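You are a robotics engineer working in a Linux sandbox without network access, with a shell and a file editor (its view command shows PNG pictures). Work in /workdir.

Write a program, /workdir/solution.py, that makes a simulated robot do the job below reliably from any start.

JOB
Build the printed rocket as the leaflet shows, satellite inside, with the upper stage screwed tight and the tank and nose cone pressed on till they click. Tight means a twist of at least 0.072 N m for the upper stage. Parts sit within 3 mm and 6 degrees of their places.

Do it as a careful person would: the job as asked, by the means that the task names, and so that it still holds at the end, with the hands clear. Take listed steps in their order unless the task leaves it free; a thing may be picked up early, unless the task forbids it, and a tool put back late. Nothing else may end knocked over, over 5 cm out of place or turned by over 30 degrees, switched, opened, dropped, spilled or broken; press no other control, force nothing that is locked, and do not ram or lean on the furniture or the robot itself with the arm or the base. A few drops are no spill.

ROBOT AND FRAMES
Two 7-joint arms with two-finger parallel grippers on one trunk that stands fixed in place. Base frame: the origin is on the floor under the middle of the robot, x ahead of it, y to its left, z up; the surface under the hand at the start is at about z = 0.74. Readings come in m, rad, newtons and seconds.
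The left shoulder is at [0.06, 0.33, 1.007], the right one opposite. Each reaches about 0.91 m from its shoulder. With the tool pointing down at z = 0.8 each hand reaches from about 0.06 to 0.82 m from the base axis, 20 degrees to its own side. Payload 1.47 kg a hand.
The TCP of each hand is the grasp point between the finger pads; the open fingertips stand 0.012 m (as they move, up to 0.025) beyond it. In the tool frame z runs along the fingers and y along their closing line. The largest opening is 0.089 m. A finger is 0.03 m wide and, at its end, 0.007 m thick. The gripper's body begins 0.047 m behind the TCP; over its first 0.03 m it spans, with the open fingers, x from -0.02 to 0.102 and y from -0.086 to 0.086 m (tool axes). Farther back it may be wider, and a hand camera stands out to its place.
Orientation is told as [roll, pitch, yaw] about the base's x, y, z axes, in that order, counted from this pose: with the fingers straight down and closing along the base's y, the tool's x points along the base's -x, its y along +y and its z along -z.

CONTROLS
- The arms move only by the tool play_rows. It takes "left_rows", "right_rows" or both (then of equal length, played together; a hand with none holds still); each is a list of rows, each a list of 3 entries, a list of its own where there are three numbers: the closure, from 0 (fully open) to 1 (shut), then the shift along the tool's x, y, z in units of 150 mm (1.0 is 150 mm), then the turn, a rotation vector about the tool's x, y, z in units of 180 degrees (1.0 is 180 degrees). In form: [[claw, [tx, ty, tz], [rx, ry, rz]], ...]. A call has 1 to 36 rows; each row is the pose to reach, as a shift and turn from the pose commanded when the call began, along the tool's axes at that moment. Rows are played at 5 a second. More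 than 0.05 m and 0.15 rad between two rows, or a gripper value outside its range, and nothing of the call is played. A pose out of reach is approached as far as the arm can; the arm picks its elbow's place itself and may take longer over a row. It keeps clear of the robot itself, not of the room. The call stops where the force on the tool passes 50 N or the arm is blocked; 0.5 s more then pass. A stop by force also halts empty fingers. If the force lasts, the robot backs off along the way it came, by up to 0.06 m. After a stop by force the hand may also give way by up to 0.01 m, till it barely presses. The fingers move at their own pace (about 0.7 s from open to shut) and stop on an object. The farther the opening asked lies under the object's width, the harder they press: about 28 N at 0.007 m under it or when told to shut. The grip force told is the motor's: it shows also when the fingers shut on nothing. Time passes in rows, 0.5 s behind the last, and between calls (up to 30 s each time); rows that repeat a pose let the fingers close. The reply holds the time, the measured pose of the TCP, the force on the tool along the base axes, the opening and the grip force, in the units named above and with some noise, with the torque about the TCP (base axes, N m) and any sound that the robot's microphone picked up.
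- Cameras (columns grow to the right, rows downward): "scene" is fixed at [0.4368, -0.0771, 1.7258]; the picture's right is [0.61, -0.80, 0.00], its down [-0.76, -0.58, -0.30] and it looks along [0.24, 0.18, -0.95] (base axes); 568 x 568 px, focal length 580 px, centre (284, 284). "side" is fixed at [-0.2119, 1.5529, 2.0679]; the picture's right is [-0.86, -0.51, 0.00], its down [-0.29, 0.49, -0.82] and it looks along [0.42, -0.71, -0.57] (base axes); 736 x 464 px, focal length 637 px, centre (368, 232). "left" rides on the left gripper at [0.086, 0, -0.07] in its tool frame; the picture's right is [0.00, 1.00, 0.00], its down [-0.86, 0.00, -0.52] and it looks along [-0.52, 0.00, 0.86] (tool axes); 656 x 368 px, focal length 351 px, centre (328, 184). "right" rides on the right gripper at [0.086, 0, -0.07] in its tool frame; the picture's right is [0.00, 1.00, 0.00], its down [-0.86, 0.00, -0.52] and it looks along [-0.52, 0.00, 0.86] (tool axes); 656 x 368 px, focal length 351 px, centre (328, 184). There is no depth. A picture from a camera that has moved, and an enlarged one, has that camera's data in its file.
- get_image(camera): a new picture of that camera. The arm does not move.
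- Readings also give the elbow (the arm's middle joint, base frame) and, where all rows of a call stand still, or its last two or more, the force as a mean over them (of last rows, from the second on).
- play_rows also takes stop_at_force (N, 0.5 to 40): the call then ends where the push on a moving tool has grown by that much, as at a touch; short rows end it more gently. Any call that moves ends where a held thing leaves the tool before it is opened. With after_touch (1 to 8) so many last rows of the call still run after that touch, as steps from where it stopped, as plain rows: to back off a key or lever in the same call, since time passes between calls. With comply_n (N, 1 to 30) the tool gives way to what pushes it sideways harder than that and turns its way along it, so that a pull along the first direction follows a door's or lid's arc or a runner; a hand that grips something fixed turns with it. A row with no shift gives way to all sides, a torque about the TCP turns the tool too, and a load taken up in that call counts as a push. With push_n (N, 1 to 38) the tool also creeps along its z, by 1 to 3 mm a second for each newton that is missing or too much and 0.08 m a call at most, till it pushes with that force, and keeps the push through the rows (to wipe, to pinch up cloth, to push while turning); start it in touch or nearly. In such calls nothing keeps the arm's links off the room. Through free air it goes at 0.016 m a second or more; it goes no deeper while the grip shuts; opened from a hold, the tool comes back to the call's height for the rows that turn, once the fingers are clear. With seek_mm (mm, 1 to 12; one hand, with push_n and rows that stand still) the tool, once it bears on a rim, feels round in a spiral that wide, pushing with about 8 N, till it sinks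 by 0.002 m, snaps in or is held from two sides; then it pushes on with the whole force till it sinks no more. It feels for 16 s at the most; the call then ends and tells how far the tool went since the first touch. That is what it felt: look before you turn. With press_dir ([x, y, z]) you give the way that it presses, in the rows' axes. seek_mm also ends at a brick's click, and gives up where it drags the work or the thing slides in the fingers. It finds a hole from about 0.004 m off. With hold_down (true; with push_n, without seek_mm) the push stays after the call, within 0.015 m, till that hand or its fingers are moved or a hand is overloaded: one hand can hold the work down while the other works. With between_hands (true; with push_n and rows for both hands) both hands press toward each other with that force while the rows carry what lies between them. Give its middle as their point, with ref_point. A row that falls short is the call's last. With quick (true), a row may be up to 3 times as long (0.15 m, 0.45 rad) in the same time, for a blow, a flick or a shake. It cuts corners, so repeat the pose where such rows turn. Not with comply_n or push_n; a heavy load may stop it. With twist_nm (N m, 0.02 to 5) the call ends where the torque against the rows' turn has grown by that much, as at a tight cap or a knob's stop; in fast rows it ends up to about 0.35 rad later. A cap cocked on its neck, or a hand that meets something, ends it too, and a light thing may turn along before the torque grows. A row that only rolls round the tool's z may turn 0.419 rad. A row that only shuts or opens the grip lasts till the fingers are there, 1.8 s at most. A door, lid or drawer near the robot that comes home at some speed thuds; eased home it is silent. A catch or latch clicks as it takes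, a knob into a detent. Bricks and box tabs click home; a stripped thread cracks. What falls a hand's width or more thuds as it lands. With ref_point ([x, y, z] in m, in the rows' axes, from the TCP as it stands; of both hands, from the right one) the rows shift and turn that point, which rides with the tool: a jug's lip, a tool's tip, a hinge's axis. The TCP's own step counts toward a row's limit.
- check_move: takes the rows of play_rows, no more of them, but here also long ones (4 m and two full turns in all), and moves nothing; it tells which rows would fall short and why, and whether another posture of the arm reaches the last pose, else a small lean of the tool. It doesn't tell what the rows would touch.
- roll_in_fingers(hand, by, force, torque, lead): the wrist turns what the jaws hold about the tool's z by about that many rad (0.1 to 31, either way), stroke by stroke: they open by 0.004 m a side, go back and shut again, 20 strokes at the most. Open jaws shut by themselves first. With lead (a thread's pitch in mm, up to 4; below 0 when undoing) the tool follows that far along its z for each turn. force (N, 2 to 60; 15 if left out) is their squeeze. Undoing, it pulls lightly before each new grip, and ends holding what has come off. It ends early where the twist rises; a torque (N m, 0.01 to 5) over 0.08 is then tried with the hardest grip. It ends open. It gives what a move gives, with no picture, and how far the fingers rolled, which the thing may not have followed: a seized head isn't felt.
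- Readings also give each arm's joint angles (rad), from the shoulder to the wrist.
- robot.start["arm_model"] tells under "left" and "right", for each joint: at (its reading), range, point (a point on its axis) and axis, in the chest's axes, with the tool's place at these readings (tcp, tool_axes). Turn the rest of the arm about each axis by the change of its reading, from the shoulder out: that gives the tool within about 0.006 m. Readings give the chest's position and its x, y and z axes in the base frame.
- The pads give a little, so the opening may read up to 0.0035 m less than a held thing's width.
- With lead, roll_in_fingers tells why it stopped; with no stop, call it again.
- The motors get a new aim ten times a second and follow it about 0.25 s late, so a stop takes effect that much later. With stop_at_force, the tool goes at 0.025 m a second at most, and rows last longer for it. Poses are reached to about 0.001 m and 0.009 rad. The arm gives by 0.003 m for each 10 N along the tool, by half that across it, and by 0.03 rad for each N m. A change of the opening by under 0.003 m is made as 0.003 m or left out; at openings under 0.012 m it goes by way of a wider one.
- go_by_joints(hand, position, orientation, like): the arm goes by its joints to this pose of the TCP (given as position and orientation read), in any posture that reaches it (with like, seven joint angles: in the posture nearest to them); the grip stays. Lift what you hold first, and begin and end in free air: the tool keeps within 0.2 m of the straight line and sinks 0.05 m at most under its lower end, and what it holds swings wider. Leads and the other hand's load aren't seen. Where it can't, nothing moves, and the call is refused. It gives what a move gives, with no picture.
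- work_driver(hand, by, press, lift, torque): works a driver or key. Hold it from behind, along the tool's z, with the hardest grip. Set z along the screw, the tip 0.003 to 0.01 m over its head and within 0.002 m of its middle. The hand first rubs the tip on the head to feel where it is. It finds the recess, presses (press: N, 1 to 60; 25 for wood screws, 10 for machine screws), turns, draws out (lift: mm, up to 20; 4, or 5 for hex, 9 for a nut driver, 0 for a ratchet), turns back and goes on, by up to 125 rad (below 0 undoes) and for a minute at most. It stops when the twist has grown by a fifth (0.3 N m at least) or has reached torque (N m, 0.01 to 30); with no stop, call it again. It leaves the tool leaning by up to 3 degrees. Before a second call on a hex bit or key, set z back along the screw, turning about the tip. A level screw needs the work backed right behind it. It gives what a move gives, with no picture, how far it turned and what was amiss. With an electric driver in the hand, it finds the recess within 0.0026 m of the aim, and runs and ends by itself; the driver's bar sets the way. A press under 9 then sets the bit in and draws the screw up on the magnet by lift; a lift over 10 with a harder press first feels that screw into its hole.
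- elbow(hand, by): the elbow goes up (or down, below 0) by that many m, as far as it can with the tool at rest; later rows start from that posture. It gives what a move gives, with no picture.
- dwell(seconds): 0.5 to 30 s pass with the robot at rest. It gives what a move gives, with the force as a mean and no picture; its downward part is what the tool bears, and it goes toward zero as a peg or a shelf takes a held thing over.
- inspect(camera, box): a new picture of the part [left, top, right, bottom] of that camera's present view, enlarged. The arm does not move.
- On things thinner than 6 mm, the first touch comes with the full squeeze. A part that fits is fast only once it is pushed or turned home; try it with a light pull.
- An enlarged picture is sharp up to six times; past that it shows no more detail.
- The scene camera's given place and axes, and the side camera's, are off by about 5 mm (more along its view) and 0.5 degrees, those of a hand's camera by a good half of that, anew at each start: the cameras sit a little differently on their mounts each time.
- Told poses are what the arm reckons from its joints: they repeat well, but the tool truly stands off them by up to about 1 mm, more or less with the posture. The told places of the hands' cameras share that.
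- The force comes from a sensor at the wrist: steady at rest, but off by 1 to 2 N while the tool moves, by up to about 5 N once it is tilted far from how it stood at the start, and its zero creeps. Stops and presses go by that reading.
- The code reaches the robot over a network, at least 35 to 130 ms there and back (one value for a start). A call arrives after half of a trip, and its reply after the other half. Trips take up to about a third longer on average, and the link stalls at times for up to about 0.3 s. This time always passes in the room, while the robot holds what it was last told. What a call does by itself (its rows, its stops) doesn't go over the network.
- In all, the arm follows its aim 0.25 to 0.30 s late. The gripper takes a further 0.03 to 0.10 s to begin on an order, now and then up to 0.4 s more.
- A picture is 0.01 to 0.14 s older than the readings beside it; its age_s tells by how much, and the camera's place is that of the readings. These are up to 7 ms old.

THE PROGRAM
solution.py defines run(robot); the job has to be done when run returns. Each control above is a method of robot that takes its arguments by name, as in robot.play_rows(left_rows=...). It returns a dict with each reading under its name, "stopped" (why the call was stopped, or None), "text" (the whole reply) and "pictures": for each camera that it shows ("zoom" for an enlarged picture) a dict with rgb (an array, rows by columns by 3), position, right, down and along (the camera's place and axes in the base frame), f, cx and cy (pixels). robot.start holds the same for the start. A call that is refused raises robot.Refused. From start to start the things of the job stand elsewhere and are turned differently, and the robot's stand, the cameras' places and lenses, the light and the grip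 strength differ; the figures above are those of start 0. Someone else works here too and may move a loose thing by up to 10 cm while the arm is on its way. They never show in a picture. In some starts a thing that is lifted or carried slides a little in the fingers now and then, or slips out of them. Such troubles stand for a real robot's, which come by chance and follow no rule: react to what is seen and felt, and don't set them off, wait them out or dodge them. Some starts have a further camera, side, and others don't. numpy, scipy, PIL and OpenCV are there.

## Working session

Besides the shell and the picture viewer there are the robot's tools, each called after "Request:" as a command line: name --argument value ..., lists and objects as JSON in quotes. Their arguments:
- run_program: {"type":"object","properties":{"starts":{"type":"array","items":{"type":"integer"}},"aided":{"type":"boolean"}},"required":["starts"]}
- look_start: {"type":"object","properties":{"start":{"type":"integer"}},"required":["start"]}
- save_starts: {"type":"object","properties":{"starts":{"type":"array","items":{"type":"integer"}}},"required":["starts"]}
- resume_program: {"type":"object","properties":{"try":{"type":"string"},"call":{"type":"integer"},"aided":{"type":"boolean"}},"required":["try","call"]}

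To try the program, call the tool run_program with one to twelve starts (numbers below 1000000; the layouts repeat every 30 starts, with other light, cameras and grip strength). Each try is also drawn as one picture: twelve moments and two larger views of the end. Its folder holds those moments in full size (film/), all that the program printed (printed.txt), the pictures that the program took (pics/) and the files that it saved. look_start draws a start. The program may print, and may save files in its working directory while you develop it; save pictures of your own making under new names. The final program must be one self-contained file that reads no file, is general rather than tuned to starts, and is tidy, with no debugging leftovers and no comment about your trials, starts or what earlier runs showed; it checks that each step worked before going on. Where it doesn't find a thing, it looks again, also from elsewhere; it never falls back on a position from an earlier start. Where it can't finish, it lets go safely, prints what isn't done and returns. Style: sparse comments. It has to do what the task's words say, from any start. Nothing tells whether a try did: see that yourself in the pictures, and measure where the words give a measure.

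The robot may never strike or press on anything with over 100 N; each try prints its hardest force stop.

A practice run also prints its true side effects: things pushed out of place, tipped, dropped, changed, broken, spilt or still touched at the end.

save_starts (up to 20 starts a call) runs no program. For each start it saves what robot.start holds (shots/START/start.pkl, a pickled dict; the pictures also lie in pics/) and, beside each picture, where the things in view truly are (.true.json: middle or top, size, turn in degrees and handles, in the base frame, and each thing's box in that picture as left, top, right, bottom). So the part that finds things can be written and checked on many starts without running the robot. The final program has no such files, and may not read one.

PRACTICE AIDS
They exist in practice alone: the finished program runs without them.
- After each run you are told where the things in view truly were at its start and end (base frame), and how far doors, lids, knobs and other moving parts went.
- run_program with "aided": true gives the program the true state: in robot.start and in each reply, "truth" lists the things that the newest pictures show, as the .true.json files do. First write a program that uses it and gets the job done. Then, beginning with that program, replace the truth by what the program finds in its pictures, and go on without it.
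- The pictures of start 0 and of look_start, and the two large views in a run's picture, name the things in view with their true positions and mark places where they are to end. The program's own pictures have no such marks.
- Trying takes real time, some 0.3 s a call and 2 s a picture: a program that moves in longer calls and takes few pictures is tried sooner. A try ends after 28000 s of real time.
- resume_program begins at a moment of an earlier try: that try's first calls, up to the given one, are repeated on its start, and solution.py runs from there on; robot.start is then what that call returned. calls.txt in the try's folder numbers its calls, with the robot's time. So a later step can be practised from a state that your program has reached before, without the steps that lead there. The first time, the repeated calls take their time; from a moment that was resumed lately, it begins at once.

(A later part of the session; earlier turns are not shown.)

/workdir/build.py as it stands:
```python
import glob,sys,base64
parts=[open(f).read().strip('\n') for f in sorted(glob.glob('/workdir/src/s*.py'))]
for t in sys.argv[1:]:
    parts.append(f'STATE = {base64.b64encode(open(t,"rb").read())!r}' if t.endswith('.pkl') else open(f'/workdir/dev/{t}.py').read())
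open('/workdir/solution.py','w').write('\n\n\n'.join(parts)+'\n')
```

```bash
cd /workdir && python3 build.py && wc solution.py && awk 'length>120' solution.py | wc -l && python3 -m py_compile solution.py && (python3 -m pyflakes solution.py 2>&1 || true) && diff solution.py solution_v2.txt
```

```text
 1949 11925 96159 solution.py
0
python3.13: No module named pyflakes
1178,1182c1178,1181
<     def space(self, arm):
<         other = self.other(arm)
<         hand = apply(other.T, gripper_points(round(other.width / MM)))
<         load = [apply(other.held.T, other.load.mesh.points)] if other.load else []
<         return Space(self.trays + self.things, self.back, [hand, *load])
---
>     def space(self, arm, without=None):
>         things, other = [t for t in self.trays + self.things if t is not without], self.other(arm)
>         load = [apply(other.held.T, other.load.mesh.points)] if other.load and without is None else []
>         return Space(things, self.back, [apply(other.T, gripper_points(round(other.width / MM))), *load])
1202,1206c1201,1202
<             target = arm.chain.forward(q)[0]
<             if np.abs(q - arm.joints).max() > 0.3 or abs(q[2] - arm.joints[2]) > 0.1:
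<                 reply = arm.swing_to(q)
<             elif arm.load and target[2, 3] < arm.T[2, 3]:
<                 reply = arm.glide(target, step=5 * MM, stop_at_force=8)
---
>             if np.abs(q - arm.joints).max() < 0.3 and abs(q[2] - arm.joints[2]) < 0.1:
>                 reply = arm.glide(arm.chain.forward(q)[0])
1208c1204
<                 reply = arm.glide(target)
---
>                 reply = arm.swing_to(q)
1392,1393c1388
<         back = max(self.back, apply(thing.T, thing.mesh.vertices)[:, 0].max())
<         return Space(others, back, slack=self.misses % 3 * 2.5 * MM)
---
>         return Space(others, self.back, slack=self.misses % 3 * 2.5 * MM)
1534c1529
<     def measure_load(self, arm, view=None):
---
>     def measure_load(self, arm, view):
1537c1532
<         view, others = view or arm.look(held.middle, 0.05), self.around(held)
---
>         others = self.around(held)
1559a1555
>         return quality
1587c1583
<         """Lets the other hand take the load by its top, going by its own camera; returns that arm."""
---
>         """Lets the other hand take the load by its top; returns that arm."""
1589c1585
<         self.measure_load(giver)
---
>         self.measure_load(giver, giver.look(giver.held.middle, 0.05))
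1594c1590
<         self.measure_load(giver)
---
>         self.measure_load(giver, giver.look(giver.held.middle, 0.05))
1597,1599c1593
<             hand = apply(giver.T, gripper_points(round(giver.width / MM))) + thing.middle - giver.held.middle
<             space = Space(self.trays + self.things, self.back, [hand])
<             choice = choose_grasp(taker, thing, holds, space, usable, -thing.T[:3, 2])
---
>             choice = choose_grasp(taker, thing, holds, self.space(taker, thing), usable, -thing.T[:3, 2])
1613a1608
>             giver.grasp = inv(thing.T) @ giver.T
1914,1915d1908
<             if arm.load in KIT and not put_down:
<                 self.measure_load(arm)
```

Request:
run_program --starts '[55,56,57,58,59,60,61,62,63,64,65,66]'

```text
start 55: the program ran to its end; ended at 581 s after 252 calls; force stops 0; side effects: none; picture: runs/048_start55/film.png
truly, at the start (base frame, m): rocket stand middle [0.578, -0.101, 0.783], turned -169.0 degrees; rocket fin middle [0.569, 0.174, 0.766], turned -95.0 degrees; rocket fin middle [0.653, 0.166, 0.766], turned -95.0 degrees; rocket fin middle [0.561, 0.084, 0.766], turned -95.0 degrees; rocket fin middle [0.644, 0.077, 0.766], turned -95.0 degrees; rocket booster middle [0.706, 0.165, 0.785], turned -5.0 degrees; rocket booster middle [0.698, 0.076, 0.785], turned -5.0 degrees; rocket collar middle [0.681, -0.348, 0.75], turned 134.0 degrees; model satellite middle [0.541, -0.315, 0.756], turned -90.0 degrees; fuel tank middle [0.687, -0.267, 0.786], turned -85.0 degrees; upper stage middle [0.601, -0.308, 0.764], turned 40.0 degrees; nose cone middle [0.605, -0.367, 0.773], turned -90.0 degrees; fin tray middle [0.627, 0.127, 0.748], turned -95.0 degrees; rocket section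 tray middle [0.625, -0.315, 0.747], turned -90.0 degrees
truly, at the end (base frame, m): rocket stand middle [0.392, 0.002, 0.783], turned -138.0 degrees; rocket fin middle [0.353, 0.003, 0.79], turned 177.0 degrees; rocket fin middle [0.43, -0.001, 0.79], turned -3.0 degrees; rocket fin middle [0.394, 0.04, 0.79], turned 87.0 degrees; rocket fin middle [0.39, -0.037, 0.79], turned -93.0 degrees; rocket booster middle [0.369, -0.018, 0.839], turned -139.0 degrees; rocket booster middle [0.415, 0.021, 0.839], turned 41.0 degrees; rocket collar middle [0.392, 0.001, 0.88], turned -105.0 degrees; model satellite middle [0.391, 0.001, 0.93], turned -28.0 degrees; fuel tank middle [0.392, 0.002, 0.856], turned 41.0 degrees; upper stage middle [0.392, 0.002, 0.906], turned 44.0 degrees; nose cone middle [0.392, 0.002, 0.948], turned -28.0 degrees; rocket section tray middle [0.625, -0.315, 0.747], turned -90.0 degrees
Setback: the collar slipped out of the fingers.
Setback: the nose cone is no longer where it was.
The rocket is built.

start 56: the program ran to its end; ended at 547 s after 236 calls; force stops 0; side effects: none; picture: runs/048_start56/film.png
truly, at the start (base frame, m): rocket stand middle [0.535, 0.082, 0.783], turned -2.0 degrees; rocket fin middle [0.566, 0.322, 0.766], turned -91.0 degrees; rocket fin middle [0.65, 0.32, 0.766], turned -91.0 degrees; rocket fin middle [0.564, 0.232, 0.766], turned -91.0 degrees; rocket fin middle [0.648, 0.23, 0.766], turned -91.0 degrees; rocket booster middle [0.703, 0.322, 0.785], turned -1.0 degrees; rocket booster middle [0.701, 0.232, 0.785], turned -1.0 degrees; rocket collar middle [0.691, -0.213, 0.75], turned -90.0 degrees; model satellite middle [0.541, -0.165, 0.756], turned -90.0 degrees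; fuel tank middle [0.674, -0.137, 0.768], turned -132.0 degrees; upper stage middle [0.554, -0.121, 0.764], turned 20.0 degrees; nose cone middle [0.556, -0.216, 0.762], turned -150.0 degrees; fin tray middle [0.627, 0.279, 0.748], turned -91.0 degrees; rocket section tray middle [0.625, -0.165, 0.747], turned -90.0 degrees; rocket leaflet middle [0.869, 0.066, 0.873], turned -90.0 degrees
truly, at the end (base frame, m): rocket stand middle [0.401, -0.002, 0.783], turned 40.0 degrees; rocket fin middle [0.398, -0.04, 0.79], turned -95.0 degrees; rocket fin middle [0.44, -0.005, 0.79], turned -5.0 degrees; rocket fin middle [0.405, 0.037, 0.79], turned 85.0 degrees; rocket fin middle [0.363, 0.002, 0.79], turned 175.0 degrees; rocket booster middle [0.378, -0.02, 0.839], turned -141.0 degrees; rocket booster middle [0.425, 0.017, 0.839], turned 39.0 degrees; rocket collar middle [0.402, -0.001, 0.88], turned -21.0 degrees; model satellite middle [0.401, -0.001, 0.93], turned -75.0 degrees; fuel tank middle [0.401, -0.002, 0.856], turned -141.0 degrees; upper stage middle [0.401, -0.002, 0.906], turned 36.0 degrees; nose cone middle [0.401, -0.002, 0.948], turned 126.0 degrees; fin tray middle [0.626, 0.279, 0.748], turned -91.0 degrees
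The rocket is built.

start 57: the program ran to its end; ended at 554 s after 239 calls; force stops 0; side effects: none; picture: runs/048_start57/film.png
truly, at the start (base frame, m): rocket stand middle [0.643, 0.071, 0.783], turned -80.0 degrees; rocket fin middle [0.613, 0.316, 0.766], turned -90.0 degrees; rocket fin middle [0.697, 0.316, 0.766], turned -90.0 degrees; rocket fin middle [0.613, 0.226, 0.766], turned -90.0 degrees; rocket fin middle [0.697, 0.226, 0.766], turned -90.0 degrees; rocket booster middle [0.75, 0.32, 0.785], turned 0.0 degrees; rocket booster middle [0.75, 0.23, 0.785], turned 0.0 degrees; rocket collar middle [0.741, -0.213, 0.75], turned -90.0 degrees; model satellite middle [0.591, -0.165, 0.756], turned -90.0 degrees; fuel tank middle [0.737, -0.117, 0.786], turned -85.0 degrees; upper stage middle [0.638, -0.131, 0.764], turned 56.0 degrees; nose cone middle [0.662, -0.205, 0.762], turned 14.0 degrees; fin tray middle [0.675, 0.275, 0.748], turned -90.0 degrees
truly, at the end (base frame, m): rocket stand middle [0.435, -0.003, 0.783], turned -133.0 degrees; rocket fin middle [0.433, 0.036, 0.79], turned 92.0 degrees; rocket fin middle [0.396, -0.005, 0.79], turned -178.0 degrees; rocket fin middle [0.436, -0.041, 0.79], turned -88.0 degrees; rocket fin middle [0.473, -0.002, 0.79], turned 2.0 degrees; rocket booster middle [0.455, 0.019, 0.839], turned 47.0 degrees; rocket booster middle [0.415, -0.025, 0.839], turned -133.0 degrees; rocket collar middle [0.435, -0.003, 0.88], turned -61.0 degrees; model satellite middle [0.434, -0.003, 0.93], turned -60.0 degrees; fuel tank middle [0.435, -0.003, 0.856], turned 47.0 degrees; upper stage middle [0.435, -0.003, 0.906], turned 93.0 degrees; nose cone middle [0.435, -0.003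, 0.948], turned -178.0 degrees
Setback: the fin slipped out of the fingers.
The rocket is built.

start 58: the program ran to its end; ended at 620 s after 265 calls; force stops 0; side effects: none; picture: runs/048_start58/film.png
truly, at the start (base frame, m): rocket stand middle [0.689, 0.006, 0.783], turned -162.0 degrees; rocket fin middle [0.613, 0.266, 0.766], turned -90.0 degrees; rocket fin middle [0.697, 0.266, 0.766], turned -90.0 degrees; rocket fin middle [0.613, 0.176, 0.766], turned -90.0 degrees; rocket fin middle [0.697, 0.176, 0.766], turned -90.0 degrees; rocket booster middle [0.75, 0.27, 0.785], turned 0.0 degrees; rocket booster middle [0.75, 0.18, 0.785], turned 0.0 degrees; rocket collar middle [0.711, -0.244, 0.75], turned -179.0 degrees; model satellite middle [0.591, -0.215, 0.756], turned -90.0 degrees; fuel tank middle [0.737, -0.167, 0.786], turned -85.0 degrees; upper stage middle [0.655, -0.163, 0.764], turned -90.0 degrees; nose cone middle [0.618, -0.288, 0.762], turned -36.0 degrees; fin tray middle [0.675, 0.225, 0.748], turned -90.0 degrees; rocket section tray middle [0.675, -0.215, 0.747], turned -90.0 degrees
truly, at the end (base frame, m): rocket stand middle [0.446, 0.001, 0.783], turned -133.0 degrees; rocket fin middle [0.447, -0.038, 0.79], turned -88.0 degrees; rocket fin middle [0.484, 0.003, 0.79], turned 2.0 degrees; rocket fin middle [0.444, 0.04, 0.79], turned 92.0 degrees; rocket fin middle [0.407, 0.0, 0.79], turned -178.0 degrees; rocket booster middle [0.425, -0.021, 0.839], turned -134.0 degrees; rocket booster middle [0.466, 0.023, 0.839], turned 46.0 degrees; rocket collar middle [0.446, 0.001, 0.88], turned -163.0 degrees; fuel tank middle [0.446, 0.001, 0.856], turned 46.0 degrees; upper stage middle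 [0.446, 0.001, 0.906], turned -85.0 degrees; nose cone middle [0.446, 0.001, 0.948], turned 87.0 degrees
Setback: the collar slipped out of the fingers.
Setback: the nose cone has to be taken anew.
The rocket is built.

start 59: the program ran to its end; ended at 665 s after 299 calls; force stops 0; side effects: none; picture: runs/048_start59/film.png
truly, at the start (base frame, m): rocket stand middle [0.622, 0.06, 0.783], turned -75.0 degrees; rocket fin middle [0.563, 0.316, 0.766], turned -90.0 degrees; rocket fin middle [0.647, 0.316, 0.766], turned -90.0 degrees; rocket fin middle [0.563, 0.226, 0.766], turned -90.0 degrees; rocket fin middle [0.647, 0.226, 0.766], turned -90.0 degrees; rocket booster middle [0.7, 0.32, 0.785], turned 0.0 degrees; rocket booster middle [0.7, 0.23, 0.785], turned 0.0 degrees; rocket collar middle [0.667, -0.248, 0.75], turned -59.0 degrees; model satellite middle [0.532, -0.16, 0.756], turned -93.0 degrees; fuel tank middle [0.68, -0.119, 0.786], turned -88.0 degrees; upper stage middle [0.599, -0.111, 0.764], turned -93.0 degrees; nose cone middle [0.591, -0.203, 0.762], turned -119.0 degrees; fin tray middle [0.625, 0.275, 0.748], turned -90.0 degrees; rocket section tray middle [0.616, -0.164, 0.747], turned -93.0 degrees
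truly, at the end (base frame, m): rocket stand middle [0.392, -0.002, 0.783], turned -143.0 degrees; rocket fin middle [0.397, 0.036, 0.79], turned 82.0 degrees; rocket fin middle [0.353, 0.003, 0.79], turned 172.0 degrees; rocket fin middle [0.386, -0.04, 0.79], turned -98.0 degrees; rocket fin middle [0.43, -0.007, 0.79], turned -8.0 degrees; rocket booster middle [0.416, 0.015, 0.839], turned 36.0 degrees; rocket booster middle [0.367, -0.019, 0.839], turned -144.0 degrees; rocket collar middle [0.392, -0.002, 0.88], turned 12.0 degrees; model satellite middle [0.392, -0.002, 0.93], turned -51.0 degrees; fuel tank middle [0.392, -0.002, 0.856], turned 36.0 degrees; upper stage middle [0.392, -0.002, 0.906], turned -76.0 degrees; nose cone middle [0.392, -0.002, 0.948], turned -142.0 degrees; fin tray middle [0.625, 0.276, 0.748], turned -90.0 degrees
Setback: the collar slipped out of the fingers.
Setback: the collar slipped out of the fingers.
The rocket is built.

start 60: the program ran to its end; ended at 507 s after 225 calls; force stops 0; side effects: none; picture: runs/048_start60/film.png
truly, at the start (base frame, m): rocket stand middle [0.598, 0.063, 0.783], turned 34.0 degrees; rocket fin middle [0.613, 0.316, 0.766], turned -90.0 degrees; rocket fin middle [0.697, 0.316, 0.766], turned -90.0 degrees; rocket fin middle [0.613, 0.226, 0.766], turned -90.0 degrees; rocket fin middle [0.697, 0.226, 0.766], turned -90.0 degrees; rocket booster middle [0.75, 0.32, 0.785], turned 0.0 degrees; rocket booster middle [0.75, 0.23, 0.785], turned 0.0 degrees; rocket collar middle [0.748, -0.209, 0.75], turned -86.0 degrees; model satellite middle [0.596, -0.172, 0.756], turned -86.0 degrees; fuel tank middle [0.738, -0.114, 0.786], turned -81.0 degrees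; upper stage middle [0.64, -0.13, 0.764], turned 147.0 degrees; nose cone middle [0.621, -0.255, 0.763], turned 95.0 degrees; fin tray middle [0.675, 0.275, 0.748], turned -90.0 degrees
truly, at the end (base frame, m): rocket stand middle [0.446, -0.001, 0.783], turned 43.0 degrees; rocket fin middle [0.445, -0.04, 0.79], turned -92.0 degrees; rocket fin middle [0.485, -0.002, 0.79], turned -2.0 degrees; rocket fin middle [0.448, 0.038, 0.79], turned 88.0 degrees; rocket fin middle [0.408, 0.0, 0.79], turned 178.0 degrees; rocket booster middle [0.424, -0.021, 0.839], turned -138.0 degrees; rocket booster middle [0.469, 0.019, 0.839], turned 42.0 degrees; rocket collar middle [0.447, -0.001, 0.88], turned -58.0 degrees; model satellite middle [0.446, -0.001, 0.93], turned -42.0 degrees; fuel tank middle [0.446, -0.001, 0.856], turned 42.0 degrees; upper stage middle [0.446, -0.001, 0.906], turned 162.0 degrees; nose cone middle [0.446, -0.001, 0.948], turned 164.0 degrees
The rocket is built.

start 61: the program ran to its end; ended at 655 s after 284 calls; force stops 0; side effects: none; picture: runs/048_start61/film.png
truly, at the start (base frame, m): rocket stand middle [0.655, -0.097, 0.783], turned -131.0 degrees; rocket fin middle [0.563, 0.167, 0.766], turned -90.0 degrees; rocket fin middle [0.647, 0.167, 0.766], turned -90.0 degrees; rocket fin middle [0.563, 0.077, 0.766], turned -90.0 degrees; rocket fin middle [0.647, 0.077, 0.766], turned -90.0 degrees; rocket booster middle [0.7, 0.17, 0.785], turned 0.0 degrees; rocket booster middle [0.7, 0.08, 0.785], turned 0.0 degrees; rocket collar middle [0.691, -0.363, 0.75], turned -90.0 degrees; model satellite middle [0.541, -0.315, 0.756], turned -90.0 degrees; fuel tank middle [0.672, -0.291, 0.768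], turned 19.0 degrees; upper stage middle [0.586, -0.319, 0.764], turned 1.0 degrees; nose cone middle [0.634, -0.389, 0.762], turned 6.0 degrees; fin tray middle [0.625, 0.125, 0.748], turned -90.0 degrees; rocket section tray middle [0.625, -0.315, 0.747], turned -90.0 degrees
truly, at the end (base frame, m): rocket stand middle [0.395, -0.001, 0.783], turned -140.0 degrees; rocket fin middle [0.357, 0.002, 0.79], turned 175.0 degrees; rocket fin middle [0.434, -0.004, 0.79], turned -5.0 degrees; rocket fin middle [0.399, 0.037, 0.79], turned 85.0 degrees; rocket fin middle [0.392, -0.04, 0.79], turned -95.0 degrees; rocket booster middle [0.372, -0.02, 0.839], turned -141.0 degrees; rocket booster middle [0.419, 0.017, 0.839], turned 39.0 degrees; rocket collar middle [0.396, -0.001, 0.88], turned 56.0 degrees; model satellite middle [0.396, -0.001, 0.93], turned -59.0 degrees; fuel tank middle [0.395, -0.001, 0.856], turned -141.0 degrees; upper stage middle [0.395, -0.001, 0.906], turned 0.0 degrees; nose cone middle [0.395, -0.001, 0.948], turned 133.0 degrees; rocket section tray middle [0.625, -0.315, 0.747], turned -90.0 degrees
Setback: the stand is no longer where it was.
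Setback: the nose cone slipped out of the fingers.
The rocket is built.

start 62: the program ran to its end; ended at 495 s after 223 calls; force stops 0; side effects: none; picture: runs/048_start62/film.png
truly, at the start (base frame, m): rocket stand middle [0.675, 0.047, 0.783], turned 86.0 degrees; rocket fin middle [0.564, 0.307, 0.766], turned -90.0 degrees; rocket fin middle [0.648, 0.307, 0.766], turned -90.0 degrees; rocket fin middle [0.564, 0.217, 0.766], turned -90.0 degrees; rocket fin middle [0.648, 0.217, 0.766], turned -90.0 degrees; rocket booster middle [0.701, 0.311, 0.785], turned 0.0 degrees; rocket booster middle [0.701, 0.221, 0.785], turned 0.0 degrees; rocket collar middle [0.679, -0.214, 0.75], turned -88.0 degrees; model satellite middle [0.527, -0.17, 0.756], turned -88.0 degrees; fuel tank middle [0.672, -0.118, 0.786], turned -83.0 degrees; upper stage middle [0.59, -0.116, 0.764], turned -88.0 degrees; nose cone middle [0.593, -0.185, 0.762], turned 158.0 degrees; rocket section tray middle [0.611, -0.168, 0.747], turned -88.0 degrees; fin tray middle [0.626, 0.266, 0.748], turned -90.0 degrees
truly, at the end (base frame, m): rocket stand middle [0.389, 0.001, 0.783], turned 37.0 degrees; rocket fin middle [0.384, -0.037, 0.79], turned -98.0 degrees; rocket fin middle [0.427, -0.004, 0.79], turned -8.0 degrees; rocket fin middle [0.394, 0.04, 0.79], turned 82.0 degrees; rocket fin middle [0.35, 0.007, 0.79], turned 172.0 degrees; rocket booster middle [0.365, -0.016, 0.839], turned -144.0 degrees; rocket booster middle [0.413, 0.019, 0.839], turned 36.0 degrees; rocket collar middle [0.389, 0.002, 0.88], turned -16.0 degrees; model satellite middle [0.388, 0.001, 0.93], turned -41.0 degrees; fuel tank middle [0.389, 0.001, 0.856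], turned 36.0 degrees; upper stage middle [0.389, 0.001, 0.906], turned -73.0 degrees; nose cone middle [0.389, 0.001, 0.948], turned 69.0 degrees
The rocket is built.

start 63: the program ran to its end; ended at 479 s after 221 calls; force stops 0; side effects: none; picture: runs/048_start63/film.png
truly, at the start (base frame, m): rocket stand middle [0.714, 0.037, 0.783], turned 179.0 degrees; rocket fin middle [0.613, 0.316, 0.766], turned -90.0 degrees; rocket fin middle [0.697, 0.316, 0.766], turned -90.0 degrees; rocket fin middle [0.613, 0.226, 0.766], turned -90.0 degrees; rocket fin middle [0.697, 0.226, 0.766], turned -90.0 degrees; rocket booster middle [0.75, 0.32, 0.785], turned 0.0 degrees; rocket booster middle [0.75, 0.23, 0.785], turned 0.0 degrees; rocket collar middle [0.739, -0.212, 0.75], turned -90.0 degrees; model satellite middle [0.589, -0.164, 0.756], turned -90.0 degrees; fuel tank middle [0.735, -0.116, 0.786], turned -85.0 degrees; upper stage middle [0.641, -0.131, 0.764], turned 6.0 degrees; nose cone middle [0.653, -0.216, 0.773], turned -90.0 degrees; rocket section tray middle [0.673, -0.164, 0.747], turned -90.0 degrees; fin tray middle [0.675, 0.275, 0.748], turned -90.0 degrees
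truly, at the end (base frame, m): rocket stand middle [0.442, 0.0, 0.783], turned -129.0 degrees; rocket fin middle [0.446, -0.038, 0.79], turned -84.0 degrees; rocket fin middle [0.48, 0.004, 0.79], turned 6.0 degrees; rocket fin middle [0.438, 0.039, 0.79], turned 96.0 degrees; rocket fin middle [0.403, -0.004, 0.79], turned -174.0 degrees; rocket booster middle [0.423, -0.023, 0.839], turned -130.0 degrees; rocket booster middle [0.461, 0.023, 0.839], turned 50.0 degrees; rocket collar middle [0.442, 0.0, 0.88], turned -62.0 degrees; model satellite middle [0.442, 0.0, 0.93], turned -45.0 degrees; fuel tank middle [0.442, 0.0, 0.856], turned 50.0 degrees; upper stage middle [0.442, 0.0, 0.906], turned 18.0 degrees; nose cone middle [0.442, 0.0, 0.948], turned -83.0 degrees
The rocket is built.

start 64: the program ran to its end; ended at 540 s after 242 calls; force stops 0; side effects: none; picture: runs/048_start64/film.png
truly, at the start (base frame, m): rocket stand middle [0.631, -0.054, 0.783], turned -171.0 degrees; rocket fin middle [0.563, 0.217, 0.766], turned -90.0 degrees; rocket fin middle [0.647, 0.217, 0.766], turned -90.0 degrees; rocket fin middle [0.563, 0.127, 0.766], turned -90.0 degrees; rocket fin middle [0.647, 0.127, 0.766], turned -90.0 degrees; rocket booster middle [0.7, 0.22, 0.785], turned 0.0 degrees; rocket booster middle [0.7, 0.13, 0.785], turned 0.0 degrees; rocket collar middle [0.695, -0.339, 0.75], turned -8.0 degrees; model satellite middle [0.541, -0.265, 0.756], turned -90.0 degrees; fuel tank middle [0.69, -0.232, 0.768], turned -94.0 degrees; upper stage middle [0.609, -0.242, 0.764], turned -141.0 degrees; nose cone middle [0.605, -0.317, 0.773], turned -90.0 degrees; rocket section tray middle [0.625, -0.265, 0.747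], turned -90.0 degrees; fin tray middle [0.625, 0.175, 0.748], turned -90.0 degrees
truly, at the end (base frame, m): rocket stand middle [0.389, -0.001, 0.783], turned -142.0 degrees; rocket fin middle [0.351, 0.004, 0.79], turned 173.0 degrees; rocket fin middle [0.428, -0.005, 0.79], turned -7.0 degrees; rocket fin middle [0.394, 0.038, 0.79], turned 83.0 degrees; rocket fin middle [0.385, -0.039, 0.79], turned -97.0 degrees; rocket booster middle [0.366, -0.019, 0.839], turned -143.0 degrees; rocket booster middle [0.413, 0.018, 0.839], turned 37.0 degrees; rocket collar middle [0.389, 0.0, 0.88], turned 78.0 degrees; model satellite middle [0.389, -0.001, 0.93], turned -62.0 degrees; fuel tank middle [0.389, -0.001, 0.856], turned -143.0 degrees; upper stage middle [0.389, -0.001, 0.906], turned -89.0 degrees; nose cone middle [0.389, -0.001, 0.948], turned -21.0 degrees
The rocket is built.

start 65: the program ran to its end; ended at 517 s after 226 calls; force stops 0; side effects: none; picture: runs/048_start65/film.png
truly, at the start (base frame, m): rocket stand middle [0.63, -0.003, 0.783], turned -7.0 degrees; rocket fin middle [0.613, 0.267, 0.766], turned -90.0 degrees; rocket fin middle [0.697, 0.267, 0.766], turned -90.0 degrees; rocket fin middle [0.613, 0.177, 0.766], turned -90.0 degrees; rocket fin middle [0.697, 0.177, 0.766], turned -90.0 degrees; rocket booster middle [0.75, 0.27, 0.785], turned 0.0 degrees; rocket booster middle [0.75, 0.18, 0.785], turned 0.0 degrees; rocket collar middle [0.73, -0.257, 0.75], turned -85.0 degrees; model satellite middle [0.576, -0.224, 0.756], turned -85.0 degrees; fuel tank middle [0.716, -0.162, 0.786], turned -80.0 degrees; upper stage middle [0.64, -0.189, 0.764], turned -173.0 degrees; nose cone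 middle [0.636, -0.24, 0.762], turned 160.0 degrees; rocket section tray middle [0.659, -0.216, 0.747], turned -85.0 degrees; fin tray middle [0.675, 0.225, 0.748], turned -90.0 degrees
truly, at the end (base frame, m): rocket stand middle [0.426, 0.001, 0.783], turned 45.0 degrees; rocket fin middle [0.387, 0.0, 0.79], turned -180.0 degrees; rocket fin middle [0.465, 0.001, 0.79], turned 0.0 degrees; rocket fin middle [0.426, 0.039, 0.79], turned 90.0 degrees; rocket fin middle [0.426, -0.038, 0.79], turned -90.0 degrees; rocket booster middle [0.405, -0.02, 0.839], turned -136.0 degrees; rocket booster middle [0.447, 0.022, 0.839], turned 44.0 degrees; rocket collar middle [0.426, 0.0, 0.88], turned -51.0 degrees; model satellite middle [0.426, 0.001, 0.93], turned -32.0 degrees; fuel tank middle [0.426, 0.001, 0.856], turned 44.0 degrees; upper stage middle [0.426, 0.001, 0.906], turned -161.0 degrees; nose cone middle [0.426, 0.001, 0.948], turned 109.0 degrees
The rocket is built.

start 66: the program ran to its end; ended at 612 s after 274 calls; force stops 0; side effects: none; picture: runs/048_start66/film.png
truly, at the start (base frame, m): rocket stand middle [0.6, 0.053, 0.783], turned 38.0 degrees; rocket fin middle [0.613, 0.316, 0.766], turned -90.0 degrees; rocket fin middle [0.697, 0.316, 0.766], turned -90.0 degrees; rocket fin middle [0.613, 0.226, 0.766], turned -90.0 degrees; rocket fin middle [0.697, 0.226, 0.766], turned -90.0 degrees; rocket booster middle [0.75, 0.32, 0.785], turned 0.0 degrees; rocket booster middle [0.75, 0.23, 0.785], turned 0.0 degrees; rocket collar middle [0.735, -0.239, 0.75], turned 152.0 degrees; model satellite middle [0.579, -0.171, 0.756], turned -89.0 degrees; fuel tank middle [0.724, -0.119, 0.786], turned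 -84.0 degrees; upper stage middle [0.653, -0.129, 0.764], turned -134.0 degrees; nose cone middle [0.636, -0.226, 0.762], turned 69.0 degrees
truly, at the end (base frame, m): rocket stand middle [0.435, -0.003, 0.783], turned 48.0 degrees; rocket fin middle [0.473, -0.001, 0.79], turned 3.0 degrees; rocket fin middle [0.437, -0.042, 0.79], turned -87.0 degrees; rocket fin middle [0.433, 0.036, 0.79], turned 93.0 degrees; rocket fin middle [0.396, -0.005, 0.79], turned -177.0 degrees; rocket booster middle [0.414, -0.025, 0.839], turned -133.0 degrees; rocket booster middle [0.455, 0.019, 0.839], turned 47.0 degrees; rocket collar middle [0.435, -0.003, 0.88], turned 177.0 degrees; model satellite middle [0.435, -0.003, 0.93], turned -104.0 degrees; fuel tank middle [0.435, -0.003, 0.856], turned 47.0 degrees; upper stage middle [0.435, -0.003, 0.906], turned -100.0 degrees; nose cone middle [0.435, -0.003, 0.948], turned 177.0 degrees
Setback: the fin slipped out of the fingers.
The rocket is built.
```

```bash
cd /workdir; ls runs/048_start58 runs/048_start58/pics | head -100
```

```text
runs/048_start58:
calls.txt
film
film.png
pics
printed.txt
solution.py

runs/048_start58/pics:
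000_left.json
000_left.png
000_right.json
000_right.png
000_scene.json
000_scene.png
000_side.json
000_side.png
005_scene.json
005_scene.png
006_zoom.json
006_zoom.png
007_zoom.json
007_zoom.png
011_left.json
011_left.png
014_left.json
014_left.png
027_left.json
027_left.png
030_left.json
030_left.png
032_left.json
032_left.png
036_right.json
036_right.png
039_right.json
039_right.png
041_right.json
041_right.png
044_scene.json
044_scene.png
045_zoom.json
045_zoom.png
048_left.json
048_left.png
055_zoom.json
055_zoom.png
062_zoom.json
062_zoom.png
064_left.json
064_left.png
068_left.json
068_left.png
077_zoom.json
077_zoom.png
083_zoom.json
083_zoom.png
089_left.json
089_left.png
097_zoom.json
097_zoom.png
103_zoom.json
103_zoom.png
106_left.json
106_left.png
113_zoom.json
113_zoom.png
121_zoom.json
121_zoom.png
123_left.json
123_left.png
128_right.json
128_right.png
136_zoom.json
136_zoom.png
138_zoom.json
138_zoom.png
146_zoom.json
146_zoom.png
152_left.json
152_left.png
158_zoom.json
158_zoom.png
164_zoom.json
164_zoom.png
169_zoom.json
169_zoom.png
172_left.json
172_left.png
180_zoom.json
180_zoom.png
186_zoom.json
186_zoom.png
192_right.json
192_right.png
199_scene.json
199_scene.png
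200_zoom.json
200_zoom.png
203_right.json
```

View /workdir/runs/048_start58/film.png

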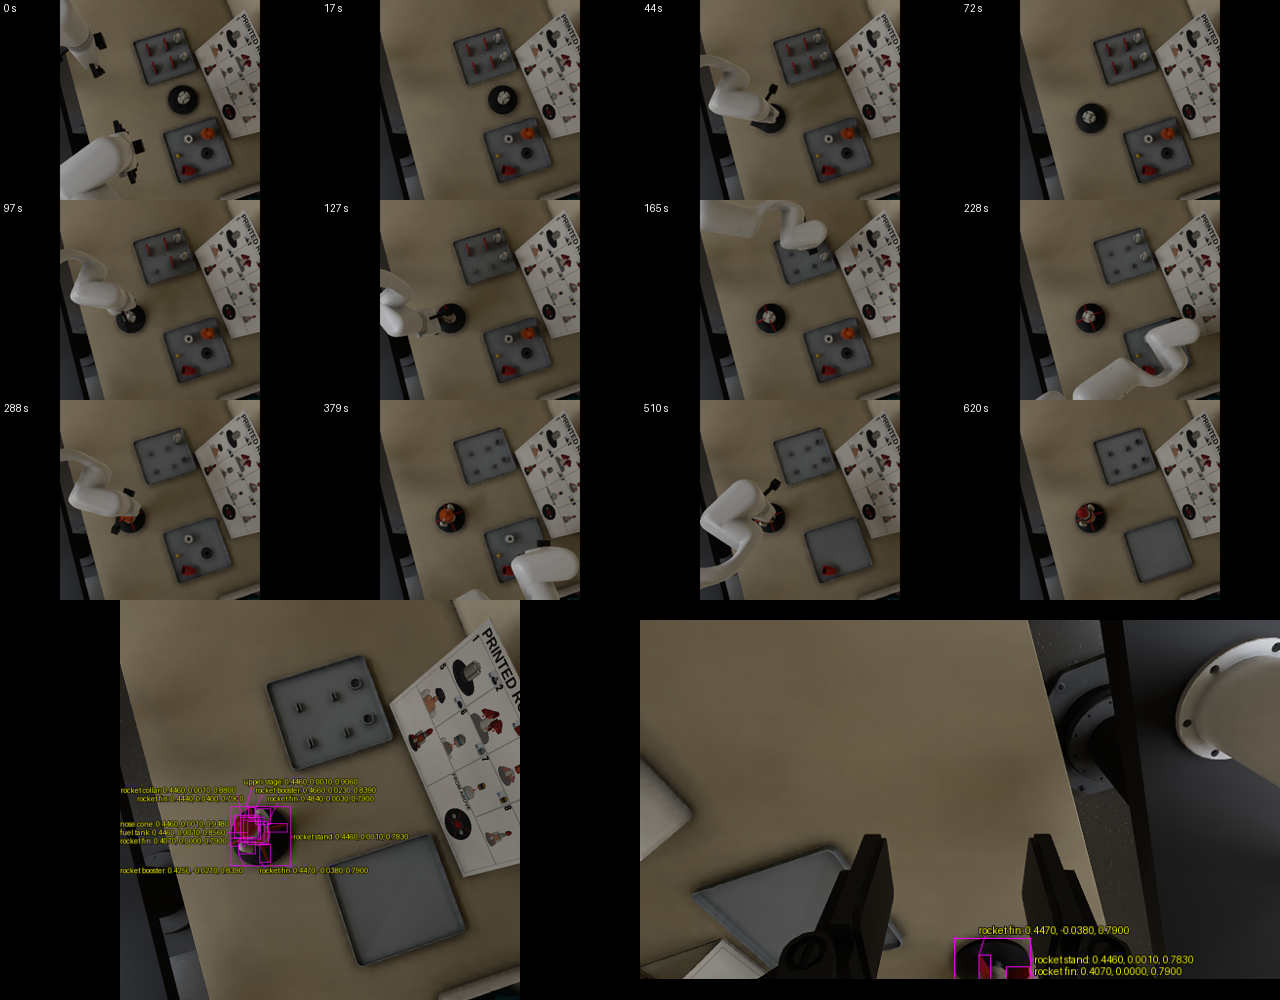

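```bash
cd /workdir && ls runs/048_start58/pics/*.png | tail -22; tail -60 runs/048_start58/calls.txt | cut -c1-140; cat mont.py | head -30
```

```text
runs/048_start58/pics/200_zoom.png
runs/048_start58/pics/203_right.png
runs/048_start58/pics/211_zoom.png
runs/048_start58/pics/216_zoom.png
runs/048_start58/pics/221_right.png
runs/048_start58/pics/229_zoom.png
runs/048_start58/pics/236_zoom.png
runs/048_start58/pics/240_right.png
runs/048_start58/pics/246_zoom.png
runs/048_start58/pics/252_zoom.png
runs/048_start58/pics/255_right.png
runs/048_start58/pics/259_zoom.png
runs/048_start58/pics/267_right.png
runs/048_start58/pics/269_right.png
runs/048_start58/pics/271_right.png
runs/048_start58/pics/273_right.png
runs/048_start58/pics/276_right.png
runs/048_start58/pics/280_zoom.png
runs/048_start58/pics/283_zoom.png
runs/048_start58/pics/286_left.png
runs/048_start58/pics/296_zoom.png
runs/048_start58/pics/305_zoom.png
206 498.5 s go_by_joints
207 500.8 s go_by_joints
208 500.9 s inspect
209 506.0 s play_rows
210 509.5 s play_rows
211 510.6 s play_rows
212 511.7 s play_rows
213 511.9 s inspect
214 514.6 s play_rows
215 518.4 s go_by_joints
216 518.5 s get_image
217 522.2 s play_rows
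218 523.3 s play_rows
219 524.8 s play_rows
220 524.9 s inspect
221 529.5 s go_by_joints
222 532.6 s play_rows
223 533.7 s play_rows
224 534.8 s play_rows
225 536.3 s play_rows
226 537.2 s play_rows
227 537.4 s get_image
228 538.7 s play_rows
229 538.9 s get_image
230 541.0 s go_by_joints
231 541.2 s get_image
232 543.2 s go_by_joints
233 543.4 s get_image
234 552.9 s play_rows
235 555.8 s go_by_joints
236 555.9 s get_image
237 559.8 s play_rows
238 560.9 s play_rows
239 562.4 s play_rows
240 562.5 s inspect
241 569.3 s go_by_joints
242 569.4 s inspect
243 573.0 s play_rows
244 576.9 s go_by_joints
245 577.1 s get_image
246 578.4 s play_rows
247 581.7 s play_rows
248 582.8 s play_rows
249 583.9 s play_rows
250 585.0 s play_rows
251 587.7 s go_by_joints
252 590.4 s play_rows
253 593.0 s go_by_joints
254 594.0 s go_by_joints
255 594.1 s inspect
256 598.1 s play_rows
257 600.0 s play_rows
258 603.4 s play_rows
259 606.3 s play_rows
260 609.8 s play_rows
261 611.3 s play_rows
262 612.6 s play_rows
263 612.7 s inspect
264 615.2 s play_rows
265 619.6 s go_by_joints
import sys
from PIL import Image, ImageDraw
def mont(files,out,cols,scale=1.0,labels=None):
    ims=[Image.open(f).convert('RGB') if isinstance(f,str) else f.convert('RGB') for f in files]
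    w=int(max(i.width for i in ims)*scale);h=int(max(i.height for i in ims)*scale)
    rows=(len(ims)+cols-1)//cols
    M=Image.new('RGB',(w*cols,h*rows))
    for k,i in enumerate(ims):
        j=i.resize((int(i.width*scale),int(i.height*scale)),Image.LANCZOS)
        ImageDraw.Draw(j).text((3,3),labels[k] if labels else (files[k][-34:] if isinstance(files[k],str) else str(k)),fill=(255,255,0))
        M.paste(j,((k%cols)*w,(k//cols)*h))
    M.save(out)
if __name__=='__main__':
    mont(sys.argv[4:],sys.argv[1],int(sys.argv[2]),float(sys.argv[3]))
```

```bash
cd /workdir && rm -f v/a.png && P=runs/048_start58/pics && python3 mont.py v/a.png 3 0.6 $P/246_zoom.png $P/252_zoom.png $P/283_zoom.png $P/286_left.png $P/296_zoom.png $P/305_zoom.png
```

```text
(no output)
```

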